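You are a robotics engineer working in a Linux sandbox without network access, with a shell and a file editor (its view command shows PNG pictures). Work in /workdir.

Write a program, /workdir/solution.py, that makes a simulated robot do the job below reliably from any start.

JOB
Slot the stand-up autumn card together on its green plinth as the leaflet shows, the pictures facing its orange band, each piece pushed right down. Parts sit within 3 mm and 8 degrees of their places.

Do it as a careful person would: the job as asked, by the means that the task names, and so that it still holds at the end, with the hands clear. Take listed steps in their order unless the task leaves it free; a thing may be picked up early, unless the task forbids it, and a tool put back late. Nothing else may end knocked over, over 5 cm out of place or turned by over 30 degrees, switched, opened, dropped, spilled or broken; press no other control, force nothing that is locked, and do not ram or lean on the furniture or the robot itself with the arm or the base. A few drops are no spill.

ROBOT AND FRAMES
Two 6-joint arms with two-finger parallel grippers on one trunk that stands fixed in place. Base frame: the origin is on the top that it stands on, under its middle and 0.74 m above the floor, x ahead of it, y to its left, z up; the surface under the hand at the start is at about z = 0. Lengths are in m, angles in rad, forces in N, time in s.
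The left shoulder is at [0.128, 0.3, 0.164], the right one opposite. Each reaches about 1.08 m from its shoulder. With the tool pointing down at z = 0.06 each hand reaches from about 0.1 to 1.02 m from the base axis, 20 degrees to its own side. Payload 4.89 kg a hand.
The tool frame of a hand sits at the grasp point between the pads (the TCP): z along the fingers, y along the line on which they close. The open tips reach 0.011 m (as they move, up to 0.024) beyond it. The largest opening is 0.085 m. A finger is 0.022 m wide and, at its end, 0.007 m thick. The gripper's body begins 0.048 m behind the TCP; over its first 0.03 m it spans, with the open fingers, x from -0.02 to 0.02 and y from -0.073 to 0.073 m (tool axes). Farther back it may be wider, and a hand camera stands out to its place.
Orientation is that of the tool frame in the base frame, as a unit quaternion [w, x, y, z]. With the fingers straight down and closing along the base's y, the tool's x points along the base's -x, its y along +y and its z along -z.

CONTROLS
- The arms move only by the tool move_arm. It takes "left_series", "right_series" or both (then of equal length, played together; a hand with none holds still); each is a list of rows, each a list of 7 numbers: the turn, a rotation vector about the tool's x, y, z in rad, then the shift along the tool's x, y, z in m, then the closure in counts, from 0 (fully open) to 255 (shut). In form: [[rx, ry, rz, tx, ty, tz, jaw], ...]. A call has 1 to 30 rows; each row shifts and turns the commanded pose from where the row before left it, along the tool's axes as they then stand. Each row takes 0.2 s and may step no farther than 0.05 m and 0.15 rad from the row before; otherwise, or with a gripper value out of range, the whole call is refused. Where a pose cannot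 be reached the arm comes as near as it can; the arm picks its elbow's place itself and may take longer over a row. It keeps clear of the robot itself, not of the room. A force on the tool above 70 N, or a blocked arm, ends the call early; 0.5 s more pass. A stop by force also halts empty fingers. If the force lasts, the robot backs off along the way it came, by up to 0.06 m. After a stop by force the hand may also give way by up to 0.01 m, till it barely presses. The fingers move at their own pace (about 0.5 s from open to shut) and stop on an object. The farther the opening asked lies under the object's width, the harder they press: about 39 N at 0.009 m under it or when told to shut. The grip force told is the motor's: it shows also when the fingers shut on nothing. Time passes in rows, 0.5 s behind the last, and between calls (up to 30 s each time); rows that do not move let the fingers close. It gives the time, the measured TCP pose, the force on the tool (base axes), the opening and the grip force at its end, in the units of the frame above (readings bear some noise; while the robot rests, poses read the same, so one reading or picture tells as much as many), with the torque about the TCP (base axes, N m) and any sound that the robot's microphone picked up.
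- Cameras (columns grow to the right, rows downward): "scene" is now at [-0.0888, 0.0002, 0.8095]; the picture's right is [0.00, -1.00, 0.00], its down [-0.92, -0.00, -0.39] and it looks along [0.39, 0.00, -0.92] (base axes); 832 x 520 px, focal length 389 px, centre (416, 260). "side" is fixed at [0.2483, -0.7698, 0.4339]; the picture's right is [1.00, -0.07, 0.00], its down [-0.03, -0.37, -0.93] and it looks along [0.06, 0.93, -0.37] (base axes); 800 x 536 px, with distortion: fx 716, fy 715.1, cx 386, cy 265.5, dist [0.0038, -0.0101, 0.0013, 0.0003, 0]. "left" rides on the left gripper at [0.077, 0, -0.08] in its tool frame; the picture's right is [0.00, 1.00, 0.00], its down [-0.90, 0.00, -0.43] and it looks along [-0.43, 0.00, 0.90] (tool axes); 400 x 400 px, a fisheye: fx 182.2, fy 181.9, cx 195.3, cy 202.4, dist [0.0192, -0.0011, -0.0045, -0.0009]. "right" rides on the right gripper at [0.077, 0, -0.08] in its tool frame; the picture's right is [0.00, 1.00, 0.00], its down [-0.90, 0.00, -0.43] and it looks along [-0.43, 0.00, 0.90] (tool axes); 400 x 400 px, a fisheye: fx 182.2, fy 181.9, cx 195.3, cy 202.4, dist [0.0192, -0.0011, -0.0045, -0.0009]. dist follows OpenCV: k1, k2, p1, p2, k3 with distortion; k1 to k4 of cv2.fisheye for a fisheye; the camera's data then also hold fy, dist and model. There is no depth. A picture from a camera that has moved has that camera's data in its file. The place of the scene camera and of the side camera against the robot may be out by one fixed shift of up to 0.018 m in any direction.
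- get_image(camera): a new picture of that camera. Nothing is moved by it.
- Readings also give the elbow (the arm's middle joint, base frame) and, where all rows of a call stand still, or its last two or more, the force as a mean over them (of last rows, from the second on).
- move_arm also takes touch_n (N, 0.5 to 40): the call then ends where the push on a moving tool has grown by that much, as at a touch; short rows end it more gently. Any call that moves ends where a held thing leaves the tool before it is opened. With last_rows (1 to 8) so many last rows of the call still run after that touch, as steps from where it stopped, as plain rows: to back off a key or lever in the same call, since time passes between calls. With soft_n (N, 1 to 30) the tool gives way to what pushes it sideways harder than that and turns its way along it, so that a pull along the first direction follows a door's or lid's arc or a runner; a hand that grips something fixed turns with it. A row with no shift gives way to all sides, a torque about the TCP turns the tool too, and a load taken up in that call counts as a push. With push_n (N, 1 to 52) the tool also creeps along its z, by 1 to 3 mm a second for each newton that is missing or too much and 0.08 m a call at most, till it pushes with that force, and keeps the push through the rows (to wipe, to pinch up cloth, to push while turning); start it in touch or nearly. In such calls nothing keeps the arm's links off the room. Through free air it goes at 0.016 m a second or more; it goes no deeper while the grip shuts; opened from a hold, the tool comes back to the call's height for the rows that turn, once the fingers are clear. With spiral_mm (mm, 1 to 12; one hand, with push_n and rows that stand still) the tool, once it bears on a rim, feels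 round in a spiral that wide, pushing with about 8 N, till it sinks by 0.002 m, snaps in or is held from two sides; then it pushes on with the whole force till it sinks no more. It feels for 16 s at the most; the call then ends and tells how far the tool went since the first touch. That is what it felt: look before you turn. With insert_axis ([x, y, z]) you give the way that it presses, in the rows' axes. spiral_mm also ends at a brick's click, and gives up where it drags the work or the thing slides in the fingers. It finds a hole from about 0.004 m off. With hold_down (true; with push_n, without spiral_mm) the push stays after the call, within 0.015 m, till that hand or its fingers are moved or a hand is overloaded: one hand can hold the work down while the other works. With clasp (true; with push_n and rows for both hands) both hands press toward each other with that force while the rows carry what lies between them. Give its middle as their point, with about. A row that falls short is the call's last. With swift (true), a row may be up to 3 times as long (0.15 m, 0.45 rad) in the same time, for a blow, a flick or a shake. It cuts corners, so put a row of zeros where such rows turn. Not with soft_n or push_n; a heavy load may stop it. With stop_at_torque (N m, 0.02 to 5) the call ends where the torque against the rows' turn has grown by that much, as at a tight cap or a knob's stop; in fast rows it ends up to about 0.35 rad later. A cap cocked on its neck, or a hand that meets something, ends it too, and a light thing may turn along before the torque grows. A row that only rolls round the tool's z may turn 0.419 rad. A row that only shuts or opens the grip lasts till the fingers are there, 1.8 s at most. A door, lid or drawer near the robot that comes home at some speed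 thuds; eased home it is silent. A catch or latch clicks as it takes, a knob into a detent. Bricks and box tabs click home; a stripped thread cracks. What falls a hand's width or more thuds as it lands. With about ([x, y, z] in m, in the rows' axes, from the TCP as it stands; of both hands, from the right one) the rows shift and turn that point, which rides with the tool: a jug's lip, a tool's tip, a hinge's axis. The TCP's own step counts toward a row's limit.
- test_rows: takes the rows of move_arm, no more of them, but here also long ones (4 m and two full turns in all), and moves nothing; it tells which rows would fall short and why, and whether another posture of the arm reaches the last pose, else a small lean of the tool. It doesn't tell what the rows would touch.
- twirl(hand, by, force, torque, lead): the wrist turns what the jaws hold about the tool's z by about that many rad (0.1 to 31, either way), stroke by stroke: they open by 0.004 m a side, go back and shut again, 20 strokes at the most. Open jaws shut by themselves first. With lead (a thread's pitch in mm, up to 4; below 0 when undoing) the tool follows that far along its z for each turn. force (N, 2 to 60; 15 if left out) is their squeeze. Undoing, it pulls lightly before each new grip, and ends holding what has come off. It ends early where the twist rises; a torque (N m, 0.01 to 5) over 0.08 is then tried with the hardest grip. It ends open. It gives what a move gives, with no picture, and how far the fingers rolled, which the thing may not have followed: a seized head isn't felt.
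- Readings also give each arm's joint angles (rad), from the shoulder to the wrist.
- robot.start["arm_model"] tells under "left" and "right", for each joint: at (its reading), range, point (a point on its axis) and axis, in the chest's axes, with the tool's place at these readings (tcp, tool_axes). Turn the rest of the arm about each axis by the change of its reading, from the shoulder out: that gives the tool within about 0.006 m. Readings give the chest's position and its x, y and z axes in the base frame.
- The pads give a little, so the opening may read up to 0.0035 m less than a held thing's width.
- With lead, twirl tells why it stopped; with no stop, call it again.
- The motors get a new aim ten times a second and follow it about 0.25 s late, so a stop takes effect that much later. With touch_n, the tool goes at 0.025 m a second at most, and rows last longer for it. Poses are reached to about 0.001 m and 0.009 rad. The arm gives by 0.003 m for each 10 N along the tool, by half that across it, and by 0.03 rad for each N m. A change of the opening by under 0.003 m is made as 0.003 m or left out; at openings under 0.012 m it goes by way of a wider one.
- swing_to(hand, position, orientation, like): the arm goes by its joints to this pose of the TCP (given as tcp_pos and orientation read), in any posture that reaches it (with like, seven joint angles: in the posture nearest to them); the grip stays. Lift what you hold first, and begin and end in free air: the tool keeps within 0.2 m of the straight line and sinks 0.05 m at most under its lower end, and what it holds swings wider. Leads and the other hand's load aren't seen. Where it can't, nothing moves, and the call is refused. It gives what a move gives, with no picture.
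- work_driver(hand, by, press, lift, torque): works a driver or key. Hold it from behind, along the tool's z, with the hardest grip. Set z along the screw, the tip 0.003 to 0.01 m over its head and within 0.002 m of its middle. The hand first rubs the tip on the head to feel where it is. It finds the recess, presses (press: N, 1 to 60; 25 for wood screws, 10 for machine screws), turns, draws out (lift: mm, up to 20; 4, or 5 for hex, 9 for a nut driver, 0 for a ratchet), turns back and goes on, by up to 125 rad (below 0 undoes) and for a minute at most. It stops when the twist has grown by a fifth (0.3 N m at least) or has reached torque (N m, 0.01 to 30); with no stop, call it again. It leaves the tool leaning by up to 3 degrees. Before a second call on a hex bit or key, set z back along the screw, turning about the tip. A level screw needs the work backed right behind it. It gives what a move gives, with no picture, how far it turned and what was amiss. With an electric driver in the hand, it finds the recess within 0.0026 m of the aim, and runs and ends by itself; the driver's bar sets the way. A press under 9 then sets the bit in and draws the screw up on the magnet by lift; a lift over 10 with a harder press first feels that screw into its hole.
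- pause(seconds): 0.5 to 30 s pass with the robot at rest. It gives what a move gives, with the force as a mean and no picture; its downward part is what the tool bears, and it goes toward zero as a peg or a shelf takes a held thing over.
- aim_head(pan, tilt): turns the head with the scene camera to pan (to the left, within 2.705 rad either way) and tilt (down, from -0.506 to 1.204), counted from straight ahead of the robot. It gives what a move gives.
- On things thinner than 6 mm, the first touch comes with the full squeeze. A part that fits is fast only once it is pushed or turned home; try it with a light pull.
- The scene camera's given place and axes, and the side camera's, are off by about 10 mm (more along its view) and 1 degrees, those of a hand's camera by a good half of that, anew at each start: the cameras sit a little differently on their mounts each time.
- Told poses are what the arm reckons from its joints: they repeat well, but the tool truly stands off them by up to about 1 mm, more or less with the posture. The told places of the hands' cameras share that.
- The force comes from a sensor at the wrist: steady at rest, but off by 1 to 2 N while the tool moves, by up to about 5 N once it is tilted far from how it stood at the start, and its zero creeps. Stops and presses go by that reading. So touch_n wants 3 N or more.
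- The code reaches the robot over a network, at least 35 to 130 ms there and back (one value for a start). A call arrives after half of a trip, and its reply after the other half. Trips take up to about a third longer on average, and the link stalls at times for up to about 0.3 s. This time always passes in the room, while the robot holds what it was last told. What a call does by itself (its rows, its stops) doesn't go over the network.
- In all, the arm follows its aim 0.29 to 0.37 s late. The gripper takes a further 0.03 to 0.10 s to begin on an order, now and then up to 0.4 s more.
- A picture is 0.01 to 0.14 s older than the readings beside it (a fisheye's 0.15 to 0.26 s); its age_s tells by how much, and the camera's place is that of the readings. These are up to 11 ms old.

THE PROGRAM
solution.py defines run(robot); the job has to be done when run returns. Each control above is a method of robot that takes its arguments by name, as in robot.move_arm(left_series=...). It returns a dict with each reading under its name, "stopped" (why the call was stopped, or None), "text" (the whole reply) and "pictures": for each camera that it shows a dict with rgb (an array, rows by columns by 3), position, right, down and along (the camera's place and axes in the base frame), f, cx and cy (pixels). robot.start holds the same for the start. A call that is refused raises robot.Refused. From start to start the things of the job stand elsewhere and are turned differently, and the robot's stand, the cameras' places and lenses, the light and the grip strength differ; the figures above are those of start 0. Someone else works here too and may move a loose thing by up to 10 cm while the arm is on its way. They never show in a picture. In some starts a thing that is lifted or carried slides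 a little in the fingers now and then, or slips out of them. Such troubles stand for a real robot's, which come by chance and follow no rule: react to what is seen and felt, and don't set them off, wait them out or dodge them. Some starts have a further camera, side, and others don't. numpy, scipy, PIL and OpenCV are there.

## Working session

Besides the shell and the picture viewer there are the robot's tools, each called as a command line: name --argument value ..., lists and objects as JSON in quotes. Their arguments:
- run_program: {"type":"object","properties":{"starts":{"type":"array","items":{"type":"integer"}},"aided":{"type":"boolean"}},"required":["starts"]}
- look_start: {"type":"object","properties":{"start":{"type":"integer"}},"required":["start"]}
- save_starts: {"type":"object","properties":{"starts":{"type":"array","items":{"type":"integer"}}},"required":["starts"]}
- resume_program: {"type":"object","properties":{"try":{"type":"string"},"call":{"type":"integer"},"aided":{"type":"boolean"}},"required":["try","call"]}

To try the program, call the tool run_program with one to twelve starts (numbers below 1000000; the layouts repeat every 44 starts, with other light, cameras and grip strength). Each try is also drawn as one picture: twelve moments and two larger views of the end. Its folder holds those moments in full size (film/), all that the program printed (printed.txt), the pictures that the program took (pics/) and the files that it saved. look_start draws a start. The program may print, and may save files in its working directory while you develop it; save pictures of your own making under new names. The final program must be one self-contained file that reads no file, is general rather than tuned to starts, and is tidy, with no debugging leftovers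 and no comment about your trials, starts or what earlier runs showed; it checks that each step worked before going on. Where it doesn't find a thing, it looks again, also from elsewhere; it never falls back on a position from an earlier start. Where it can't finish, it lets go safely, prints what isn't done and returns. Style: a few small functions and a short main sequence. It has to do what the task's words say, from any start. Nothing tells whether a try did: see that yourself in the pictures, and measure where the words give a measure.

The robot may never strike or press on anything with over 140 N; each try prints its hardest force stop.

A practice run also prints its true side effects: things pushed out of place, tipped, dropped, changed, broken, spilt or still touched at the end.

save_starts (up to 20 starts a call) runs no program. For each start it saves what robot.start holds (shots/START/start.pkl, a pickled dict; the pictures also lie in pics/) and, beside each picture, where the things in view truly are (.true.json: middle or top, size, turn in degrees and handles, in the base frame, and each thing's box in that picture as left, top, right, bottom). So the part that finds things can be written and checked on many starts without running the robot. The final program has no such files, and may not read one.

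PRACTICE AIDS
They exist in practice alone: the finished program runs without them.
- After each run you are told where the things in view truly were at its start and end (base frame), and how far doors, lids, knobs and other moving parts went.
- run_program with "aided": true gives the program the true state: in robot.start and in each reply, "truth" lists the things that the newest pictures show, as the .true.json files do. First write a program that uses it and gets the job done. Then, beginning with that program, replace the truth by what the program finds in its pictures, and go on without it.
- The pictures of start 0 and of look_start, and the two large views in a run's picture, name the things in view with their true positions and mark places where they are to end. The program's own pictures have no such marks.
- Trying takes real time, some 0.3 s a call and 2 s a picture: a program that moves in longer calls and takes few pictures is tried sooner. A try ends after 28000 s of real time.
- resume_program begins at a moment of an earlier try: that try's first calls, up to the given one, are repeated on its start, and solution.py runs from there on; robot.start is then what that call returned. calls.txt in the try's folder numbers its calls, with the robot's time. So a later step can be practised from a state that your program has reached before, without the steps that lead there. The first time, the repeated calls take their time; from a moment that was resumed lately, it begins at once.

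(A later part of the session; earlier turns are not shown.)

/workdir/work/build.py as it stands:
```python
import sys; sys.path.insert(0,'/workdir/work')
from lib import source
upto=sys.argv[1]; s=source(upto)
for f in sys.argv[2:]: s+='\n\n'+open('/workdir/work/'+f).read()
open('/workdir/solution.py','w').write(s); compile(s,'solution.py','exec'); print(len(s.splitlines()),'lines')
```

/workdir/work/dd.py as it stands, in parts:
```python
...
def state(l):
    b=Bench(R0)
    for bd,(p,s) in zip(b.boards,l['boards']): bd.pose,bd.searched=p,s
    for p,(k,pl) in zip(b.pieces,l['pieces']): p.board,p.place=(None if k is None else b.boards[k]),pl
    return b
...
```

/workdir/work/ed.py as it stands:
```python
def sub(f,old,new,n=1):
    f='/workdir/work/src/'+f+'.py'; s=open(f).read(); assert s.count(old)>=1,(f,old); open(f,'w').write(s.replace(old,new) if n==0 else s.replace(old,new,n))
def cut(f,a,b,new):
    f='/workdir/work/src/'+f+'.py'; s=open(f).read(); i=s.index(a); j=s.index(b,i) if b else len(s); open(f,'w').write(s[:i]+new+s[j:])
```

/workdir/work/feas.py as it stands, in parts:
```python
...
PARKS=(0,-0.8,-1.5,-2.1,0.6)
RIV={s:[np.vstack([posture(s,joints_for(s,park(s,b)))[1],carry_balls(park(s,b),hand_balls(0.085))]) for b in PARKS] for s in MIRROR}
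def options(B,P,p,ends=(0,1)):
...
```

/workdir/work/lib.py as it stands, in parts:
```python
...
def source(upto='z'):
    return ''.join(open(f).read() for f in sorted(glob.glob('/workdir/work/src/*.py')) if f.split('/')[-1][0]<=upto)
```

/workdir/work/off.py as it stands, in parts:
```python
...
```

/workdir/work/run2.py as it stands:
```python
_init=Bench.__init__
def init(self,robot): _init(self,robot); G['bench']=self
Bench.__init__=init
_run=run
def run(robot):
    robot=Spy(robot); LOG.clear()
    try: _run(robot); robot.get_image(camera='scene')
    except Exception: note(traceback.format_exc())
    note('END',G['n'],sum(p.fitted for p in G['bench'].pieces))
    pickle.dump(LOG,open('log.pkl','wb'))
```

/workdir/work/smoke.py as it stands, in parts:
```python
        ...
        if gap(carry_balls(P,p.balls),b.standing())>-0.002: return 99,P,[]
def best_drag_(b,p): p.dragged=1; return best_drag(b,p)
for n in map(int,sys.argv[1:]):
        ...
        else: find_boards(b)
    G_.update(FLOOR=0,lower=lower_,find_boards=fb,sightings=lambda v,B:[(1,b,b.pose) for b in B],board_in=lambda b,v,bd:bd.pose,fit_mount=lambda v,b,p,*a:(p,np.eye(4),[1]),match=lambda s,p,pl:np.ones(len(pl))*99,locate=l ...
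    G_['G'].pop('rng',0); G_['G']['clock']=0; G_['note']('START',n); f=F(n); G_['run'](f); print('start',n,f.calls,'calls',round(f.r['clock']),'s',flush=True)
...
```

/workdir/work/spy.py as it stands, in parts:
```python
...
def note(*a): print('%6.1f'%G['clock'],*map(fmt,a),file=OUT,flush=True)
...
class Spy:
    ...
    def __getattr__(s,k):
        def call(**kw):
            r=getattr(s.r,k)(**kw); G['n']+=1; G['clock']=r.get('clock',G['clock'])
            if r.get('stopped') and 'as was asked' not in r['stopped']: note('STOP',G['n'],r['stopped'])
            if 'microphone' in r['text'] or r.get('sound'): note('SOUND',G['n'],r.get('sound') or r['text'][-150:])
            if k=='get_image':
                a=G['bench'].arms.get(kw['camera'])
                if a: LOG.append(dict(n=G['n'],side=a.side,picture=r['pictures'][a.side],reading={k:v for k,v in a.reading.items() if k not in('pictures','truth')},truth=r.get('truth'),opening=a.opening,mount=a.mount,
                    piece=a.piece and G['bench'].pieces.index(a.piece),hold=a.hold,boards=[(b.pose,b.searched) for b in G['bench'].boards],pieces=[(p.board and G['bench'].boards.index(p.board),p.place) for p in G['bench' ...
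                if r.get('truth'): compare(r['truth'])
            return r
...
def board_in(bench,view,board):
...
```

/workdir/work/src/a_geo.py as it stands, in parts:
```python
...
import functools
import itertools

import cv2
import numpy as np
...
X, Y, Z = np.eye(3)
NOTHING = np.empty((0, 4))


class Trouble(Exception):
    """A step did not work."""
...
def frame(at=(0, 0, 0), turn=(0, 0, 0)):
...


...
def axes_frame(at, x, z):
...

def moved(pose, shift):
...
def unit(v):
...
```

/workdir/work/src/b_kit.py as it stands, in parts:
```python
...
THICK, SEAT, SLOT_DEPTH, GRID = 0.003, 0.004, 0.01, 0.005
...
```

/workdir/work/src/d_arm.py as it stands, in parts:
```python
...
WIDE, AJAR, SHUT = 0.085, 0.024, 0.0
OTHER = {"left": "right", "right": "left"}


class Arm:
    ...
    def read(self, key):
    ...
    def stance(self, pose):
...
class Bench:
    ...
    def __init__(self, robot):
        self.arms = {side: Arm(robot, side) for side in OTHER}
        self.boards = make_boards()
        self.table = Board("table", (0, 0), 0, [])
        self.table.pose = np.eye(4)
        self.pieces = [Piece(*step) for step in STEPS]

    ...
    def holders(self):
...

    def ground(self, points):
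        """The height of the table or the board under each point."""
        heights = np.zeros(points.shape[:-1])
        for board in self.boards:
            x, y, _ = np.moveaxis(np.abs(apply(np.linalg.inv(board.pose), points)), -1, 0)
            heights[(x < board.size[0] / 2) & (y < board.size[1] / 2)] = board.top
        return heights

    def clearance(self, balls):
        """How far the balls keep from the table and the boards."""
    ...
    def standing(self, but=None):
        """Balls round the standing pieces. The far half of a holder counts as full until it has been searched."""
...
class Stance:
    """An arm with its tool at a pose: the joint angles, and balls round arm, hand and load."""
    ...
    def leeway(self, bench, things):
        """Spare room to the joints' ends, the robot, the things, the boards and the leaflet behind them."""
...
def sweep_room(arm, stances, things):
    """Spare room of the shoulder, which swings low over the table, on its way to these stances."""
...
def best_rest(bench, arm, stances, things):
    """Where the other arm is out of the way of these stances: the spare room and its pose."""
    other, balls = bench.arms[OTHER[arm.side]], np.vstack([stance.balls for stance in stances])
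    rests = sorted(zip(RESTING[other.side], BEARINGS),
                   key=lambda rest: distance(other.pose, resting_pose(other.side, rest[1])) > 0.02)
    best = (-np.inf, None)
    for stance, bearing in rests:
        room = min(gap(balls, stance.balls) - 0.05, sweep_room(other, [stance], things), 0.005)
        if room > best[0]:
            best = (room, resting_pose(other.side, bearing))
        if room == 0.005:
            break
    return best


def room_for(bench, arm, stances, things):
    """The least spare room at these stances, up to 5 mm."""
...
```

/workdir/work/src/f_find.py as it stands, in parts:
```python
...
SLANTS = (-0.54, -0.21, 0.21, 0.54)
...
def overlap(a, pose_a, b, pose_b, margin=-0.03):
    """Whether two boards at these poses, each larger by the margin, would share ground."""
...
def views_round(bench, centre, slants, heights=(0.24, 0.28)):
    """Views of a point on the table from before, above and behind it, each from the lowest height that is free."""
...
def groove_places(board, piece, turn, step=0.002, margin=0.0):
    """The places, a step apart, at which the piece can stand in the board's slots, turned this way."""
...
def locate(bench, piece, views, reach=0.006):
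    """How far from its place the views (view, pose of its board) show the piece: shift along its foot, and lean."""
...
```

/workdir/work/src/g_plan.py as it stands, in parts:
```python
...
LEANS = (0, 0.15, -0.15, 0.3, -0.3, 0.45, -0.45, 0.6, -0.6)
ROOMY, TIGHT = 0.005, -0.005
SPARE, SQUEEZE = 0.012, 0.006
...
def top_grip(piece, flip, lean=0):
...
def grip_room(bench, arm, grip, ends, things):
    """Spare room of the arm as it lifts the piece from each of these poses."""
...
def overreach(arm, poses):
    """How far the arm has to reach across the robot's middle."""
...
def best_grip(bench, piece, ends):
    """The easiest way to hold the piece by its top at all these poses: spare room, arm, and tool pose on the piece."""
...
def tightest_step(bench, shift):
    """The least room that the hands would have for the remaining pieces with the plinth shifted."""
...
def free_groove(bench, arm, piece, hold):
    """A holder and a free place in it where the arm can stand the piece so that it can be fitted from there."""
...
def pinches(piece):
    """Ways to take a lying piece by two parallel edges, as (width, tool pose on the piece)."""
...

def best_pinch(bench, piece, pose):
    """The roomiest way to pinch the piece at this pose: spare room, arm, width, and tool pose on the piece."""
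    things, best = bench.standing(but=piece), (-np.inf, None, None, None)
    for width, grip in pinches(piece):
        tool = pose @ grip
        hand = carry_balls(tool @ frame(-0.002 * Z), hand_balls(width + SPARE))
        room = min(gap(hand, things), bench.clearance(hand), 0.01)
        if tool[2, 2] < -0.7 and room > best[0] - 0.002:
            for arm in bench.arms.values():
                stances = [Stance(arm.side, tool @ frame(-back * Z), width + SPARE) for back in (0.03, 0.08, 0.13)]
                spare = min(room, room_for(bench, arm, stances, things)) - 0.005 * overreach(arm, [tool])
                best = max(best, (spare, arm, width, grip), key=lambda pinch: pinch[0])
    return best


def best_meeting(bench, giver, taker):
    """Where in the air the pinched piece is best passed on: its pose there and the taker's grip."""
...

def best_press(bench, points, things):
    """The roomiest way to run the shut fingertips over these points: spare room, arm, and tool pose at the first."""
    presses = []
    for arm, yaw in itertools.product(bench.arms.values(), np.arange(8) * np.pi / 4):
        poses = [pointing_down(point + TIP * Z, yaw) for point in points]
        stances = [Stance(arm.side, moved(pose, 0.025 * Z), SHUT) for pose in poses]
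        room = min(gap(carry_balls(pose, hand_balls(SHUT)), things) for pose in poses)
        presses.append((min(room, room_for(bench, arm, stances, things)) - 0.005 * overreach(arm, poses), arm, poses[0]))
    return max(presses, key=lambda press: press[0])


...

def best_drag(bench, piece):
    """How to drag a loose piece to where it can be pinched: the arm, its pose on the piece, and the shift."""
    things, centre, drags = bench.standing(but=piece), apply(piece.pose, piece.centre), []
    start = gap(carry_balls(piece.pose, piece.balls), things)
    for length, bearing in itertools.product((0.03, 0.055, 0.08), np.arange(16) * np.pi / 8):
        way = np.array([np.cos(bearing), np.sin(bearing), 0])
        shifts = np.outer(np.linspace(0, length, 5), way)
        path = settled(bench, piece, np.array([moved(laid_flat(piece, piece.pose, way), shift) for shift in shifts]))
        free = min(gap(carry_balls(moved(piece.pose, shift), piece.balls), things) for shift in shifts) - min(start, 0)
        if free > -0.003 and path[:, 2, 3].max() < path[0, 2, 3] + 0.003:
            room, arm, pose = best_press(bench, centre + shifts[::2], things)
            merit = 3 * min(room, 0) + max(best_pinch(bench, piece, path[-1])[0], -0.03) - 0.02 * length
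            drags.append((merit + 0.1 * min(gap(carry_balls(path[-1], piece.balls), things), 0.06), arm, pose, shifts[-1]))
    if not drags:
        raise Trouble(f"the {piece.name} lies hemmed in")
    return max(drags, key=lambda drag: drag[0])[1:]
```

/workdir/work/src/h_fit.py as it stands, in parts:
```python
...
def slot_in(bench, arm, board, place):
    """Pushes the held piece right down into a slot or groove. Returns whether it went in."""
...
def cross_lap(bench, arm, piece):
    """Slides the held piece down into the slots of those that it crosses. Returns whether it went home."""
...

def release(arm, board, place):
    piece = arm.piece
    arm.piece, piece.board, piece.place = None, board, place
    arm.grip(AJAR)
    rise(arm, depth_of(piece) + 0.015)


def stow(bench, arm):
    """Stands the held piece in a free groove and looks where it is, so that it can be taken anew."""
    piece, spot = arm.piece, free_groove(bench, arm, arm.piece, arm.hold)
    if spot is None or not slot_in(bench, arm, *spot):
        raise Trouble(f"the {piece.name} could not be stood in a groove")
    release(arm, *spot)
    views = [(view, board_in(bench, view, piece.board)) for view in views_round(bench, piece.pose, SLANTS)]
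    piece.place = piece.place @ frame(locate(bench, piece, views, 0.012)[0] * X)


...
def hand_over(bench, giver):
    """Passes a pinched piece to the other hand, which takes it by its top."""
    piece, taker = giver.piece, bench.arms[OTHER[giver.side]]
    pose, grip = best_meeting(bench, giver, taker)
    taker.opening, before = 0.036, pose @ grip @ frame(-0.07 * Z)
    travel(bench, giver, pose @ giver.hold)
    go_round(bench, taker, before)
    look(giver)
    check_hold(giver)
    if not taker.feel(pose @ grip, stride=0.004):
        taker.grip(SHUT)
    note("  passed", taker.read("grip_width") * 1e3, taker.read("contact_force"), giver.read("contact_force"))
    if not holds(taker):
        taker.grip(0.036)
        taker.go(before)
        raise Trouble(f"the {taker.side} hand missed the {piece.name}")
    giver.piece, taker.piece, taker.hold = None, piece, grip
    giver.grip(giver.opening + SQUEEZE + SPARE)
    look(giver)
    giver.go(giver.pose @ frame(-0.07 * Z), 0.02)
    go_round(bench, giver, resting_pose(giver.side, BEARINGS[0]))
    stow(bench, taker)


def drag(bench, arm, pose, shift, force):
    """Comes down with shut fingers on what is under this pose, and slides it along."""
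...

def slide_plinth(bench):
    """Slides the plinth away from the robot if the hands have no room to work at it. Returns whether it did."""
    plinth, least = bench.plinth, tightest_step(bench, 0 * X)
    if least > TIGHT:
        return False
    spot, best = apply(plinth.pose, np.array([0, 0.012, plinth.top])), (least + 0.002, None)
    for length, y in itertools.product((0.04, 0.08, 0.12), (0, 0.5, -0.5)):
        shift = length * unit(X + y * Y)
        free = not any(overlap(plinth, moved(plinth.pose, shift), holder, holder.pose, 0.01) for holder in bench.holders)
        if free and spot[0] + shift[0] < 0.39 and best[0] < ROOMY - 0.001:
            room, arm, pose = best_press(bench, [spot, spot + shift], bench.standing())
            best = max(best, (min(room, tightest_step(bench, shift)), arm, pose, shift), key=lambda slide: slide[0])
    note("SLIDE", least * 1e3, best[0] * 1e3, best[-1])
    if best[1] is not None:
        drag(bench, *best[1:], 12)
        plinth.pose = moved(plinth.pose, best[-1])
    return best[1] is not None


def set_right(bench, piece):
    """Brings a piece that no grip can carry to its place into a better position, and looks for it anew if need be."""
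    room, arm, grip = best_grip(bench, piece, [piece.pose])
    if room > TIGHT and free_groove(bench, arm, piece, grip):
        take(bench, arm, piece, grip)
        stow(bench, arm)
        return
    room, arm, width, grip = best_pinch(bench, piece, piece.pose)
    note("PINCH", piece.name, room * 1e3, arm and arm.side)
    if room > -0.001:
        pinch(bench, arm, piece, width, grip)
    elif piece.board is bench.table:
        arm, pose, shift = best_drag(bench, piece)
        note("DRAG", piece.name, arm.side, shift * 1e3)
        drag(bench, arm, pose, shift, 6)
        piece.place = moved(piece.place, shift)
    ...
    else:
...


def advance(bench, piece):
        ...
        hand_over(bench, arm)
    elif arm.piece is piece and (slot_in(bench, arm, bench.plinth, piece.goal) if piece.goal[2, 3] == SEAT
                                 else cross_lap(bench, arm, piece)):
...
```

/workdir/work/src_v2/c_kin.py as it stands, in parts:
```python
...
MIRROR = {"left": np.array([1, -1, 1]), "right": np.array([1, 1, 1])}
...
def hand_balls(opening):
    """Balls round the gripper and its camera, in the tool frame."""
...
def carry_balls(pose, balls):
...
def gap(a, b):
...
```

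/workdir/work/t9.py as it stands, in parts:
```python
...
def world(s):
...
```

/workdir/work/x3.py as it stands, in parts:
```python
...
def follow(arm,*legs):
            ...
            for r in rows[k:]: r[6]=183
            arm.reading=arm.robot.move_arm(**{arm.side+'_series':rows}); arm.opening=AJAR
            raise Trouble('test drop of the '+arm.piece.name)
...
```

```bash
cd /workdir/work; python - <<'E'
from ed import *
cut('h_fit','def slide_plinth(','def set_right(','''def slide_plinth(bench):
    """Draws the plinth away from the robot if the hands have no room to work at it. Returns whether it did."""
    plinth, best = bench.plinth, (tightest_step(bench, 0 * X), None)
    if best[0] > TIGHT:
        return False
    for length, way in itertools.product((0.04, 0.08, 0.12), unit(np.array([X, X + Y / 2, X - Y / 2]))):
        shift, there = length * way, moved(plinth.pose, length * way)
        if best[0] < 0.8 * ROOMY and there[0, 3] < 0.39 and not any(
                overlap(plinth, there, holder, holder.pose, 0.01) for holder in bench.holders):
            spots = plinth.pose[:3, 3] + plinth.top * Z + np.outer((0.055, 0.03, 0), way)
            room, arm, pose = max((best_press(bench, [spot, spot + shift], bench.standing()) for spot in spots), key=FIRST)
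            best = max(best, (min(room, tightest_step(bench, shift)), arm, pose, shift), key=FIRST)
    note("SLIDE", best[0] * 1e3, best[-1] is not None and best[-1] * 1e3)
    if best[1] is not None:
        drag(bench, *best[1:], 12)
    return best[1] is not None


''')
import re,glob
for f in glob.glob('src/*.py'):
    s=open(f).read(); s=re.sub(r'key=lambda (\w+): \1\[0\]\)',r'key=FIRST)',s); open(f,'w').write(s)
sub('a_geo','import itertools\n','import itertools\nimport operator\n')
sub('a_geo','NOTHING = np.empty((0, 4))\n','NOTHING = np.empty((0, 4))\nFIRST = operator.itemgetter(0)\n')
sub('h_fit','''        drag(bench, *best[1:], 12)
''','''        drag(bench, *best[1:], 12)
        plinth.pose = moved(plinth.pose, best[-1])
''')
E
python build.py z spy.py run2.py; export OMP_NUM_THREADS=1; time (python smoke.py $(seq 0 21) | grep -v "card stands" | tr '\n' ';' & python smoke.py $(seq 22 43) | grep -v "card stands"| tr '\n' ';'; wait); cat /tmp/smoke0.txt /tmp/smoke22.txt | grep -v "END [0-9]* 11" | tr '\n' ';'
```

```text
1712 lines
start 22 188 calls 403 s;start 23 189 calls 395 s;start 24 185 calls 393 s;start 25 190 calls 415 s;start 26 196 calls 407 s;start 27 198 calls 442 s;start 28 185 calls 393 s;start 29 190 calls 403 s;start 30 184 calls 409 s;start 31 183 calls 397 s;start 32 190 calls 418 s;start 33 182 calls 384 s;start 34 183 calls 395 s;start 35 179 calls 386 s;start 36 185 calls 396 s;start 37 183 calls 386 s;start 38 195 calls 433 s;start 39 187 calls 404 s;start 40 184 calls 388 s;start 41 182 calls 378 s;start 42 180 calls 381 s;start 43 186 calls 392 s;start 0 189 calls 394 s;start 1 198 calls 428 s;start 2 190 calls 415 s;start 3 181 calls 392 s;start 4 185 calls 384 s;start 5 182 calls 396 s;start 6 186 calls 382 s;start 7 189 calls 409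 s;start 8 186 calls 384 s;start 9 188 calls 401 s;start 10 184 calls 402 s;start 11 193 calls 427 s;start 12 187 calls 399 s;start 13 192 calls 415 s;start 14 186 calls 387 s;start 15 181 calls 371 s;start 16 185 calls 390 s;start 17 184 calls 394 s;start 18 188 calls 419 s;start 19 191 calls 408 s;start 20 188 calls 405 s;start 21 184 calls 382 s;   0.0 START 0;   0.0 START 1;  45.5 SLIDE 5.00 [120.   0.   0.];   0.0 START 2;   0.0 START 3;   0.0 START 4;   0.0 START 5;   0.0 START 6;   0.0 START 7;   0.0 START 8;   0.0 START 9;   0.0 START 10;   0.0 START 11;   0.0 START 12;   0.0 START 13;   0.0 START 14;   0.0 START 15;   0.0 START 16;   0.0 START 17;   0.0 START 18;   0.0 START 19;   0.0 START 20;   0.0 START 21;   0.0 START 22;   0.0 START 23;   0.0 START 24;   0.0 START 25;   0.0 START 26;  54.8 SLIDE 4.50 [ 35.8 -17.9   0. ];   0.0 START 27;   0.0 START 28;   0.0 START 29;   0.0 START 30;   0.0 START 31;   0.0 START 32;   0.0 START 33;   0.0 START 34;   0.0 START 35;   0.0 START 36;   0.0 START 37;   0.0 START 38;   0.0 START 39;   0.0 START 40;   0.0 START 41;   0.0 START 42;   0.0 START 43;
real	1m26.861s
user	2m47.234s
sys	0m1.947s
```

```bash
cd /workdir/work; python build.py z spy.py run2.py x3.py; export OMP_NUM_THREADS=1; time (timeout 550 python smoke.py $(seq 0 9) | grep -v "card stands\|test drop" | tr '\n' ';' & timeout 550 python smoke.py $(seq 10 19) | grep -v "card stands\|test drop"| tr '\n' ';'; wait); echo; cat /tmp/smoke0.txt /tmp/smoke10.txt | cut -c8-150| tr '\n' ';'
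```

```text
1731 lines
start 10 33 calls 87 s;start 11 78 calls 181 s;start 12 33 calls 90 s;start 13 117 calls 273 s;start 14 46 calls 109 s;start 15 83 calls 177 s;start 16 63 calls 148 s;start 17 47 calls 109 s;start 18 51 calls 134 s;start 19 51 calls 122 s;start 0 68 calls 163 s;start 1 126 calls 293 s;start 2 65 calls 152 s;start 3 32 calls 86 s;start 4 64 calls 147 s;start 5 32 calls 80 s;start 6 32 calls 79 s;start 7 33 calls 88 s;start 8 33 calls 92 s;start 9 32 calls 84 s;
real	0m23.307s
user	0m42.634s
sys	0m0.898s
```

```bash
cd /workdir/work; sed -i 's/; arm.opening=AJAR$/; arm.opening=0.025/' x3.py; sed -i 's/G_.update(FLOOR=0,/G_.update(FLOOR=0,holds=lambda a:a.opening!=0.025,/' smoke.py; python build.py z spy.py run2.py x3.py; export OMP_NUM_THREADS=1; time (timeout 550 python smoke.py $(seq 0 9) >/dev/null 2>/tmp/e0 & timeout 550 python smoke.py $(seq 10 19) >/dev/null 2>/tmp/e1; wait); tail -3 /tmp/e0 /tmp/e1; cat /tmp/smoke0.txt /tmp/smoke10.txt | grep -v PINCH | cut -c8-150| tr '\n' ';' | head -c 5000
```

```text
1731 lines
START 0;Traceback (most recent call last):;"<string>", line 1709, in run;"<string>", line 1635, in run;"<string>", line 1620, in attempt;"<string>", line 1590, in assemble;"<string>", line 1540, in advance;"<string>", line 1315, in take;"<string>", line 788, in visit;"<string>", line 593, in look;"<string>", line 1680, in call;ror: <Board object at 0x7f6f8b8b6c40> is not in list;;END 127 2;START 1;SLIDE 5.00 [120.   0.   0.];DRAG beech left [-21.  -50.8   0. ];TROUBLE 474 the banner could not be stood in a groove;END 544 11;START 2;DRAG pumpkin left [-30.6 -73.9   0. ];Traceback (most recent call last):;"<string>", line 1709, in run;"<string>", line 1635, in run;"<string>", line 1620, in attempt;"<string>", line 1590, in assemble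;"<string>", line 1540, in advance;"<string>", line 1315, in take;"<string>", line 788, in visit;"<string>", line 593, in look;"<string>", line 1680, in call;ror: <Board object at 0x7f6f95fbe450> is not in list;;END 228 3;START 3;Traceback (most recent call last):;"<string>", line 1709, in run;"<string>", line 1635, in run;"<string>", line 1620, in attempt;"<string>", line 1590, in assemble;"<string>", line 1540, in advance;"<string>", line 1315, in take;"<string>", line 788, in visit;"<string>", line 593, in look;"<string>", line 1680, in call;ror: <Board object at 0x7f6f95fbe720> is not in list;;END 169 1;START 4;Traceback (most recent call last):;"<string>", line 1709, in run;"<string>", line 1635, in run;"<string>", line 1620, in attempt;"<string>", line 1590, in assemble;"<string>", line 1540, in advance;"<string>", line 1315, in take;"<string>", line 788, in visit;"<string>", line 593, in look;"<string>", line 1680, in call;ror: <Board object at 0x7f6f95fbe450> is not in list;;END 346 6;START 5;DRAG acorn right [ 0. 80.  0.];Traceback (most recent call last):;"<string>", line 1709, in run;"<string>", line 1635, in run;"<string>", line 1620, in attempt;"<string>", line 1590, in assemble;"<string>", line 1540, in advance;"<string>", line 1315, in take;"<string>", line 788, in visit;"<string>", line 593, in look;"<string>", line 1680, in call;ror: <Board object at 0x7f6f95fbe600> is not in list;;END 400 5;START 6;DRAG acorn right [-30.6  73.9   0. ];Traceback (most recent call last):;"<string>", line 1709, in run;"<string>", line 1635, in run;"<string>", line 1620, in attempt;"<string>", line 1590, in assemble;"<string>", line 1540, in advance;"<string>", line 1315, in take;"<string>", line 788, in visit;"<string>", line 593, in look;"<string>", line 1680, in call;ror: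 <Board object at 0x7f6f95fbe0f0> is not in list;;END 554 9;START 7;TROUBLE 90 the acorn could not be stood in a groove;DRAG acorn right [-30.6 -73.9   0. ];TROUBLE 189 the acorn could not be stood in a groove;DRAG pumpkin left [-56.6 -56.6   0. ];TROUBLE 390 the toadstool could not be stood in a groove;TROUBLE 488 the birch could not be stood in a groove;Traceback (most recent call last):;"<string>", line 1709, in run;"<string>", line 1635, in run;"<string>", line 1620, in attempt;"<string>", line 1590, in assemble;"<string>", line 1540, in advance;"<string>", line 1315, in take;"<string>", line 788, in visit;"<string>", line 593, in look;"<string>", line 1680, in call;ror: <Board object at 0x7f6f95fbe7b0> is not in list;;END 573 5;START 8;Traceback (most recent call last):;"<string>", line 1709, in run;"<string>", line 1635, in run;"<string>", line 1620, in attempt;"<string>", line 1590, in assemble;"<string>", line 1542, in advance;"<string>", line 1514, in set_right;"<string>", line 1315, in take;"<string>", line 788, in visit;"<string>", line 593, in look;"<string>", line 1680, in call;ror: <Board object at 0x7f6f95fbe450> is not in list;;END 75 0;START 9;TROUBLE 88 the acorn could not be stood in a groove;Traceback (most recent call last):;"<string>", line 1709, in run;"<string>", line 1635, in run;"<string>", line 1620, in attempt;"<string>", line 1590, in assemble;"<string>", line 1540, in advance;"<string>", line 1315, in take;"<string>", line 788, in visit;"<string>", line 593, in look;"<string>", line 1680, in call;ror: <Board object at 0x7f6f95fbe2a0> is not in list;;END 592 8;START 10;Traceback (most recent call last):;"<string>", line 1709, in run;"<string>", line 1635, in run;"<string>", line 1620, in attempt;"<string>", line 1590, in assemble;"<string>",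 line 1540, in advance;"<string>", line 1315, in take;"<string>", line 788, in visit;"<string>", line 593, in look;"<string>", line 1680, in call;ror: <Board object at 0x7f4f3f90ac40> is not in list;;END 76 0;START 11;TROUBLE 153 the toadstool could not be stood in a groove;Traceback (most recent call last):;"<string>", line 1709, in run;"<string>", line 1635, in run;"<string>", line 1620, in attempt;"<string>", line 1590, in assemble;"<string>", line 1540, in advance;"<string>", line 1315, in take;"<string>", line 788, in visit;"<string>", line 593, in look;"<string>", line 1680, in call;ror: <Board object at 0x7f4f3f9629c0> is not in list;;END 384 8
real	1m19.059s
user	2m2.372s
sys	0m1.645s
tail: option used in invalid context -- 3
```

```bash
cd /workdir/work; sed -i "s/p.board and G\['bench'\].boards.index(p.board)/p.board and (G['bench'].boards+[G['bench'].table]).index(p.board)/; s/else b.boards\[k\]),pl/else (b.boards+[b.table])[k]),pl/" spy.py; sed -i 's/else b.boards\[k\]),pl/else (b.boards+[b.table])[k]),pl/' dd.py; python - <<'E'
from ed import *
cut('g_plan','def best_pinch(','def best_press(','''def onward_grips(bench, arm, piece):
    """The grips with which the arm can stand the piece at its place or in a groove, the most upright first."""
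    things, goal = bench.standing(but=piece), bench.plinth.pose @ piece.goal
    for lean, flip in itertools.product(LEANS, (0, np.pi)):
        grip = top_grip(piece, flip, lean)
        if grip_room(bench, arm, grip, [goal], things) > 0 or free_groove(bench, arm, piece, grip):
            yield grip


def givers(bench, piece):
    """The arms whose partner could take the piece over and go on with it."""
    return [arm for arm in bench.arms.values() if any(True for _ in onward_grips(bench, bench.other(arm), piece))]


def best_pinch(bench, arms, piece, pose):
    """The roomiest way to pinch the piece at this pose: spare room, arm, width, and tool pose on the piece."""
    things, best = bench.standing(but=piece), (-np.inf, None, None, None)
    for width, grip in pinches(piece):
        tool = pose @ grip
        hand = carry_balls(tool @ frame(-0.002 * Z), hand_balls(width + SPARE))
        room = min(gap(hand, things), bench.clearance(hand), 0.01)
        if tool[2, 2] < -0.7 and room > best[0]:
            for arm in arms:
                stances = [Stance(arm.side, tool @ frame(-back * Z), width + SPARE) for back in (0.03, 0.08, 0.13)]
                spare = min(room, room_for(bench, arm, stances, things)) - 0.005 * overreach(arm, [tool])
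                best = max(best, (spare, arm, width, grip), key=FIRST)
    return best


def meeting(bench, giver):
    """Where in the air the pinched piece can be passed on: its pose there and the other hand's grip."""
    taker, inward, things = bench.other(giver), MIRROR[giver.side][1] * Y, bench.standing()
    pinching = carry_balls(giver.hold, hand_balls(giver.opening + SQUEEZE + SPARE))
    for grip in onward_grips(bench, taker, giver.piece):
        for slope, yaw in itertools.product((0.8, 0.6, 1), (0, 0.4, -0.4)):
            up, ahead = np.cos(slope) * Z + np.sin(slope) * inward, np.cos(slope) * inward - np.sin(slope) * Z
            pose = frame((0.32, 0, 0.24), yaw * Z) @ axes_frame(0 * X, np.cross(ahead, up) * giver.hold[1, 2], up)
            stances = [Stance(arm.side, pose @ hold @ frame(-back * Z), WIDE)
                       for arm, hold in ((giver, giver.hold), (taker, grip)) for back in (0, 0.08)]
            if (min(stance.leeway(bench, things) for stance in stances) > 0.01
                    and gap(pinching, carry_balls(grip, hand_balls(0.036))) > 0.002):
                return pose, grip
    raise Trouble(f"the {giver.piece.name} cannot be passed to the {taker.side} hand")


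''')
sub('g_plan','def best_drag(bench, piece):','def best_drag(bench, arms, piece):')
sub('g_plan','best_pinch(bench, piece, path[-1])','best_pinch(bench, arms, piece, path[-1])')
sub('d_arm','''    def ground(self''','''    def other(self, arm):
        return next(other for other in self.arms.values() if other is not arm)

    def ground(self''')
sub('d_arm','bench.arms[OTHER[arm.side]]','bench.other(arm)',0)
sub('d_arm','OTHER = {"left": "right", "right": "left"}\n','')
sub('d_arm','in OTHER}','in MIRROR}',0)
sub('h_fit','''    piece, taker = giver.piece, bench.arms[OTHER[giver.side]]
    pose, grip = best_meeting(bench, giver, taker)
''','''    piece, taker = giver.piece, bench.other(giver)
    pose, grip = meeting(bench, giver)
''')
sub('h_fit','''    """Stands the held piece in a free groove and looks where it is, so that it can be taken anew."""
    piece, spot = arm.piece, free_groove(bench, arm, arm.piece, arm.hold)
    if spot is None or not slot_in(bench, arm, *spot):
        raise Trouble(f"the {piece.name} could not be stood in a groove")
    release(arm, *spot)
    views = [(view, board_in(bench, view, piece.board)) for view in views_round(bench, piece.pose, SLANTS)]
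    piece.place = piece.place @ frame(locate(bench, piece, views, 0.012)[0] * X)
''','''    """Stands the held piece in a groove, if one is free, and looks where it is, so that it can be taken anew."""
    piece, spot = arm.piece, free_groove(bench, arm, arm.piece, arm.hold)
    if spot and slot_in(bench, arm, *spot):
        release(arm, *spot)
        views = [(view, board_in(bench, view, piece.board)) for view in views_round(bench, piece.pose, SLANTS)]
        piece.place = piece.place @ frame(locate(bench, piece, views, 0.012)[0] * X)
''')
sub('h_fit','''    room, arm, width, grip = best_pinch(bench, piece, piece.pose)
''','''    arms = givers(bench, piece)
    room, arm, width, grip = best_pinch(bench, arms, piece, piece.pose)
''')
sub('h_fit','best_drag(bench, piece)','best_drag(bench, arms, piece)')
cut('h_fit','    elif arm.piece is piece and (',None,'''    elif arm.piece is piece and fit_in(bench, arm, piece):
        release(arm, bench.plinth, piece.goal)
    else:
        stow(bench, arm)
''')
sub('h_fit','''def release(''','''def fit_in(bench, arm, piece):
    """Puts the held piece into its place on the plinth. Returns whether it went in."""
    if grip_room(bench, arm, arm.hold, [bench.plinth.pose @ piece.goal], bench.standing()) < TIGHT - 0.003:
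        return False
    return slot_in(bench, arm, bench.plinth, piece.goal) if piece.goal[2, 3] == SEAT else cross_lap(bench, arm, piece)


def release(''')
E
sed -i 's/def best_drag_(b,p): p.dragged=1; return best_drag(b,p)/def best_drag_(b,a,p): p.dragged=1; return best_drag(b,a,p)/' smoke.py
python build.py z spy.py run2.py x3.py; export OMP_NUM_THREADS=1; time (timeout 550 python smoke.py $(seq 0 9) >/dev/null 2>/tmp/e0 & timeout 550 python smoke.py $(seq 10 19) >/dev/null 2>/tmp/e1; wait); cat /tmp/e0 /tmp/e1 | tail -3; cat /tmp/smoke0.txt /tmp/smoke10.txt | grep -v PINCH | cut -c8-150| tr '\n' ';' | head -c 3500
```

```text
1756 lines
<string>:1135: RuntimeWarning: invalid value encountered in arccos
<string>:1135: RuntimeWarning: invalid value encountered in arccos
START 0;Traceback (most recent call last):;"<string>", line 1709, in run;"<string>", line 1635, in run;"<string>", line 1620, in attempt;"<string>", line 1590, in assemble;"<string>", line 1540, in advance;"<string>", line 1315, in take;"<string>", line 788, in visit;"<string>", line 593, in look;"<string>", line 1680, in call;ror: <Board object at 0x7f6f8b8b6c40> is not in list;;END 127 2;START 1;SLIDE 5.00 [120.   0.   0.];DRAG beech left [-21.  -50.8   0. ];TROUBLE 474 the banner could not be stood in a groove;END 544 11;START 2;DRAG pumpkin left [-30.6 -73.9   0. ];Traceback (most recent call last):;"<string>", line 1709, in run;"<string>", line 1635, in run;"<string>", line 1620, in attempt;"<string>", line 1590, in assemble;"<string>", line 1540, in advance;"<string>", line 1315, in take;"<string>", line 788, in visit;"<string>", line 593, in look;"<string>", line 1680, in call;ror: <Board object at 0x7f6f95fbe450> is not in list;;END 228 3;START 3;Traceback (most recent call last):;"<string>",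 line 1709, in run;"<string>", line 1635, in run;"<string>", line 1620, in attempt;"<string>", line 1590, in assemble;"<string>", line 1540, in advance;"<string>", line 1315, in take;"<string>", line 788, in visit;"<string>", line 593, in look;"<string>", line 1680, in call;ror: <Board object at 0x7f6f95fbe720> is not in list;;END 169 1;START 4;Traceback (most recent call last):;"<string>", line 1709, in run;"<string>", line 1635, in run;"<string>", line 1620, in attempt;"<string>", line 1590, in assemble;"<string>", line 1540, in advance;"<string>", line 1315, in take;"<string>", line 788, in visit;"<string>", line 593, in look;"<string>", line 1680, in call;ror: <Board object at 0x7f6f95fbe450> is not in list;;END 346 6;START 5;DRAG acorn right [ 0. 80.  0.];Traceback (most recent call last):;"<string>", line 1709, in run;"<string>", line 1635, in run;"<string>", line 1620, in attempt;"<string>", line 1590, in assemble;"<string>", line 1540, in advance;"<string>", line 1315, in take;"<string>", line 788, in visit;"<string>", line 593, in look;"<string>", line 1680, in call;ror: <Board object at 0x7f6f95fbe600> is not in list;;END 400 5;START 6;DRAG acorn right [-30.6  73.9   0. ];Traceback (most recent call last):;"<string>", line 1709, in run;"<string>", line 1635, in run;"<string>", line 1620, in attempt;"<string>", line 1590, in assemble;"<string>", line 1540, in advance;"<string>", line 1315, in take;"<string>", line 788, in visit;"<string>", line 593, in look;"<string>", line 1680, in call;ror: <Board object at 0x7f6f95fbe0f0> is not in list;;END 554 9;START 7;TROUBLE 90 the acorn could not be stood in a groove;DRAG acorn right [-30.6 -73.9   0. ];TROUBLE 189 the acorn could not be stood in a groove;DRAG pumpkin left [-56.6 -56.6   0. ];TROUBLE 390 the toadstool could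 not be stood in a groove;TROUBLE 488 the birch could not be stood in a groove;Traceback (most recent call last):;"<string>", line 1709, in run;"<string>", line 1635, in run;"<string>", line 1620, in attempt;"<string>", line 1590, in assemble;"<string>", line 1540, in advance;"<string>", line 1315, in take;"<string>", line 788, in visit;"<string>", line 593, in look;"<string>", line 1680, in call;ror: <Board object at 0x7f6f95fbe7b0> is not in list;;END 573 5;START 8;Traceback (most recent call last):;"<string>", line 1709, in run;"<string>", line 1635, in run;"<string>", line 1620, in attempt;"<string>", line 1590, in assemble;"<string>", line 1542, in advance;"<string>"
real	9m10.025s
user	13m35.068s
sys	0m5.517s
```

```bash
cd /tmp; for d in $(ls -dt sm[0-9]* | head -2); do grep -E "START|END|TROUBLE|DRAG|Error" $d/notes.txt | grep -v "test drop" | cut -c8-150| tr '\n' ';' | head -c 2500; echo; tail -3 $d/notes.txt; done
```

```text
START 10;END 553 11;START 11;DRAG tree left [30.  0.  0.];END 586 11;START 12;DRAG acorn left [30.  0.  0.];DRAG toadstool right [ 30.6 -73.9   0. ];END 556 11;START 13;DRAG banner left [30.6 73.9  0. ];END 544 11;START 14;END 428 11;START 15;DRAG birch right [ 0. 55.  0.];END 495 11;START 16;END 678 11;START 17;DRAG toadstool right [80.  0.  0.];DRAG beech left [-80.   0.   0.];END 830 11;START 18;DRAG tree left [ -0. -55.   0.];DRAG banner left [-27.7  11.5   0. ];DRAG banner left [38.9 38.9  0. ];DRAG banner left [21.  50.8  0. ];DRAG banner left [30.  0.  0.];DRAG banner left [30.  0.  0.];DRAG banner left [30.  0.  0.];DRAG banner left [30.  0.  0.];DRAG banner left [30.  0.  0.];DRAG banner left [30.  0.  0.];DRAG banner left [-30.   0.   0.];DRAG banner left [30.  0.  0.];DRAG banner left [-30.   0.   0.];TROUBLE 732 the banner did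 not go into its place;DRAG banner left [30.  0.  0.];DRAG banner left [-30.   0.   0.];DRAG banner left [30.  0.  0.];DRAG banner left [-30.   0.   0.];DRAG banner left [30.  0.  0.];DRAG banner left [-30.   0.   0.];DRAG banner left [30.  0.  0.];DRAG banner left [-30.   0.   0.];DRAG banner left [30.  0.  0.];DRAG banner left [-30.   0.   0.];DRAG banner left [30.  0.  0.];DRAG banner left [-30.   0.   0.];TROUBLE 894 the banner did not go into its place;DRAG banner left [30.  0.  0.];DRAG banner left [-30.   0.   0.];DRAG banner left [30.  0.  0.];DRAG banner left [-30.   0.   0.];DRAG banner left [30.  0.  0.];DRAG banner left [-30.   0.   0.];DRAG banner left [30.  0.  0.];DRAG banner left [-30.   0.   0.];DRAG banner left [30.  0.  0.];DRAG banner left [-30.   0.   0.];DRAG banner left [30.  0.  0.];DRAG banner left [-30.   0.   0.];TROUBLE 1056 the banner did not go into its place;DRAG banner left [30.  0.  0.];DRAG banner left [-30.   0.   0.];DRAG banner left [30.  0.  0.];DRAG banner left [-30.   0.   0.];DRAG banner left [30.  0.  0.];DRAG banner left [-30.   0.   0.];DRAG banner left [30.  0.  0.];DRAG banner left [-30.   0.   0.];DRAG banner left [30.  0.  0.];DRAG banner left [-30.   0.   0.];DRAG banner left [30.  0.  0.];DRAG banner left [-30.   0.   0.];TROUBLE 1218 the banner did not go into its place;DRAG banner left [30.  0.  0.];DRAG banner left [-30.   0.   0.];DRAG banner left [30.  0.  0.];DRAG banner left [-30.   0.   0.];DRAG banner left [30.  0.  0.];DRAG banner left [-30.   0.   0.];DRAG banner left [30.  0.  0.];DRAG banner left [-30.   0.   0.];DRAG banner left [30.  0.  0.];DRAG banner left 
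 947.1   check tree [99. 99. 99.]
 947.1   check banner [99. 99. 99.]
 953.7 END 696 11
START 0;END 520 11;START 1;DRAG beech left [ 11.5 -27.7   0. ];DRAG beech left [-11.5  27.7   0. ];DRAG beech left [ 11.5 -27.7   0. ];DRAG beech left [-11.5  27.7   0. ];DRAG beech left [ 11.5 -27.7   0. ];DRAG beech left [-11.5  27.7   0. ];DRAG beech left [ 11.5 -27.7   0. ];DRAG beech left [-11.5  27.7   0. ];DRAG beech left [ 11.5 -27.7   0. ];DRAG beech left [-11.5  27.7   0. ];DRAG beech left [ 11.5 -27.7   0. ];DRAG beech left [-11.5  27.7   0. ];TROUBLE 361 the beech did not go into its place;DRAG beech left [ 11.5 -27.7   0. ];DRAG beech left [-11.5  27.7   0. ];DRAG beech left [ 11.5 -27.7   0. ];DRAG beech left [-11.5  27.7   0. ];DRAG beech left [ 11.5 -27.7   0. ];DRAG beech left [-11.5  27.7   0. ];DRAG beech left [ 11.5 -27.7   0. ];DRAG beech left [-11.5  27.7   0. ];DRAG beech left [ 11.5 -27.7   0. ];DRAG beech left [-11.5  27.7   0. ];DRAG beech left [ 11.5 -27.7   0. ];DRAG beech left [-11.5  27.7   0. ];TROUBLE 545 the beech did not go into its place;DRAG beech left [ 11.5 -27.7   0. ];DRAG beech left [-11.5  27.7   0. ];DRAG beech left [ 11.5 -27.7   0. ];DRAG beech left [-11.5  27.7   0. ];DRAG beech left [ 11.5 -27.7   0. ];DRAG beech left [-11.5  27.7   0. ];DRAG beech left [ 11.5 -27.7   0. ];DRAG beech left [-11.5  27.7   0. ];DRAG beech left [ 11.5 -27.7   0. ];DRAG beech left [-11.5  27.7   0. ];DRAG beech left [ 11.5 -27.7   0. ];DRAG beech left [-11.5  27.7   0. ];TROUBLE 729 the beech did not go into its place;DRAG beech left [ 11.5 -27.7   0. ];DRAG beech left [-11.5  27.7   0. ];DRAG beech left [ 11.5 -27.7   0. ];DRAG beech left [-11.5  27.7   0. ];DRAG beech left [ 11.5 -27.7   0. ];DRAG beech left [-11.5  27.7   0. ];DRAG beech left [ 11.5 -27.7   0.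 ];DRAG beech left [-11.5  27.7   0. ];DRAG beech left [ 11.5 -27.7   0. ];DRAG beech left [-11.5  27.7   0. ];DRAG beech left [ 11.5 -27.7   0. ];DRAG beech left [-11.5  27.7   0. ];TROUBLE 913 the beech did not go into its place;DRAG beech left [ 11.5 -27.7   0. ];DRAG beech left [-11.5  27.7   0. ];DRAG beech left [ 11.5 -27.7   0. ];DRAG beech left [-11.5  27.7   0. ];DRAG beech left [ 11.5 -27.7   0. ];DRAG beech left [-11.5  27.7   0. ];DRAG beech left [ 11.5 -27.7   0. ];DRAG beech left [-11.5  27.7   0. ];DRAG beech left [ 11.5 -27.7   0. ];DRAG beech left [-11.5  27.7   0. ];DRAG beech left [ 11.5 -27.7   0. ];DRAG beech left [-11.5  27.7   0. ];TROUBLE 1097 the beech did not go into its place;DRAG beech left [ 11.5 -27.7   0. ];DRAG beech left [-11.5  27.7   0. ];
   0.0 START 9
  35.1   calibrated left plinth [100]
  54.8   calibrated right plinth [100]
```

```bash
cd /workdir/work; cat > t29.py <<'E'
from t9 import *
for s in range(44):
    b=world(s); o=''
    for k,p in enumerate(b.pieces):
        if p.name!='backdrop':
            old=(p.board,p.place); p.board=None; t0=time.time()
            g=givers(b,p); o+=' '+''.join(a.side[0] for a in g).ljust(2)
        p.board,p.place=b.plinth,p.goal
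    print(s,o,flush=True)
b=world(1); p=b.pieces[6]; a=b.arms['right']
for q in b.pieces[:7]: q.board,q.place=b.plinth,q.goal
th=b.standing(p); h=b.holders[0]
for pl in groove_places(h,p,0,0.03,0.01):
    P=h.pose@pl; S=[Stance('right',moved(P@top_grip(p,0),u*Z)) for u in(0,.07,.14)]
    print(P[:2,3],[round(s.leeway(b,th)*1e3) for s in S],round(sweep_room(a,S,th)*1e3),round(best_rest(b,a,S,th)[0]*1e3),round(best_grip(b,p,[P,b.plinth.pose@p.goal])[0]*1e3))
E
OMP_NUM_THREADS=1 timeout 500 python t29.py | grep -v "lr lr lr lr lr lr lr lr lr lr"
```

```text
1  lr lr lr lr lr lr lr lr    r 
8  lr lr lr lr lr lr lr lr lr r 
18  lr lr lr lr lr lr lr lr lr r 
[0.23 0.17] [52, 118, 129] 506 5 0
[0.23 0.14] [52, 122, 137] 506 5 2
[0.23 0.11] [52, 122, 146] 506 5 5
[0.23 0.08] [52, 122, 156] 506 5 5
[0.3  0.17] [52, 120, 157] 506 5 5
[0.3  0.14] [52, 122, 166] 506 5 5
[0.3  0.11] [52, 122, 165] 506 5 5
[0.3  0.08] [52, 122, 164] 506 5 5
[0.37 0.17] [43, 74, 106] 506 5 5
[0.37 0.14] [42, 73, 105] 506 5 5
[0.37 0.11] [40, 72, 103] 506 5 5
[0.37 0.08] [39, 70, 102] 506 5 5
```

```bash
cd /tmp; d=$(ls -dt sm[0-9]* | head -2); for x in $d; do grep -m3 -A3 "FOUND beech.*" $x/notes.txt | head -0; awk '/START 1$/,/START 2$/' $x/notes.txt | grep -E "beech|calib|SLIDE" | head -12; done
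```

```text
  26.8   calibrated left plinth [100]
  45.5   calibrated right small holder [100]
  45.5 SLIDE 5.00 [120.   0.   0.]
 246.0 PLAN beech left 5.00 0.00
 251.6   shows beech 99.00
 258.7 TROUBLE 171 test drop of the beech
 299.8 FOUND beech 99 80 [441.7 167.8   1.5] [180.  90.]
 299.8 PLAN beech left -78.10 0.00
 299.8 PINCH beech -5.61 left
 299.8 DRAG beech left [ 11.5 -27.7   0. ]
 317.7 FOUND beech 99 80 [453.2 140.1   1.5] [180.  90.]
 317.7 PLAN beech left -78.10 -0.15
```

```bash
cd /workdir/work; cat > t30.py <<'E'
from t9 import *
o=[]
for s in range(44):
    b=world(s); T=[t for t in things(s) if 'leaflet' in t['name']]
    o.append('%d:%.2f|'%(s,b.far_side)+' '.join('%.2f,%.2f,%d'%(*t['centre'][:2],t['yaw']) for t in T[:1]))
print('; '.join(o)); print(T[0])
E
OMP_NUM_THREADS=1 python t30.py
```

```text
0:0.45|0.56,-0.02,-88; 1:0.41|; 2:0.48|0.61,-0.02,-91; 3:0.48|0.61,-0.04,-91; 4:0.47|0.48,-0.04,-94; 5:0.50|0.61,-0.05,-90; 6:0.49|0.60,0.04,-94; 7:0.48|0.58,-0.13,-100; 8:0.48|; 9:0.50|0.61,-0.14,-89; 10:0.40|0.56,0.07,-75; 11:0.48|0.56,-0.14,-75; 12:0.48|0.58,-0.09,-97; 13:0.50|0.61,-0.02,-90; 14:0.45|0.56,-0.02,-89; 15:0.45|; 16:0.42|0.60,0.05,-95; 17:0.43|0.55,0.00,-88; 18:0.48|; 19:0.50|0.61,-0.05,-91; 20:0.50|0.61,-0.03,-89; 21:0.46|0.58,-0.14,-93; 22:0.48|0.59,-0.09,-92; 23:0.45|0.59,-0.07,-92; 24:0.45|0.59,-0.06,-87; 25:0.44|0.54,-0.13,-92; 26:0.38|0.51,-0.10,-100; 27:0.48|0.60,-0.10,-88; 28:0.50|0.61,-0.02,-89; 29:0.46|0.58,-0.04,-90; 30:0.46|0.60,-0.02,-90; 31:0.48|0.60,-0.01,-91; 32:0.48|0.56,0.07,-94; 33:0.48|0.59,-0.06,-89; 34:0.40|0.52,-0.05,-88; 35:0.48|0.56,-0.13,-91; 36:0.47|0.59,-0.03,-84; 37:0.48|0.56,-0.09,-93; 38:0.47|0.55,-0.04,-92; 39:0.47|0.59,-0.03,-90; 40:0.48|0.61,-0.11,-93; 41:0.43|0.56,0.04,-96; 42:0.47|0.59,-0.03,-95; 43:0.49|0.60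,-0.04,-92
{'name': 'leaflet', 'centre': [0.603, -0.043, 0.133], 'size': [0.42, 0.193, 0.265], 'yaw': -92.0, 'tilt': 0, 'foot_top_z': [0.0, 0.265], 'box': [-13, 160, 167, 355]}
```

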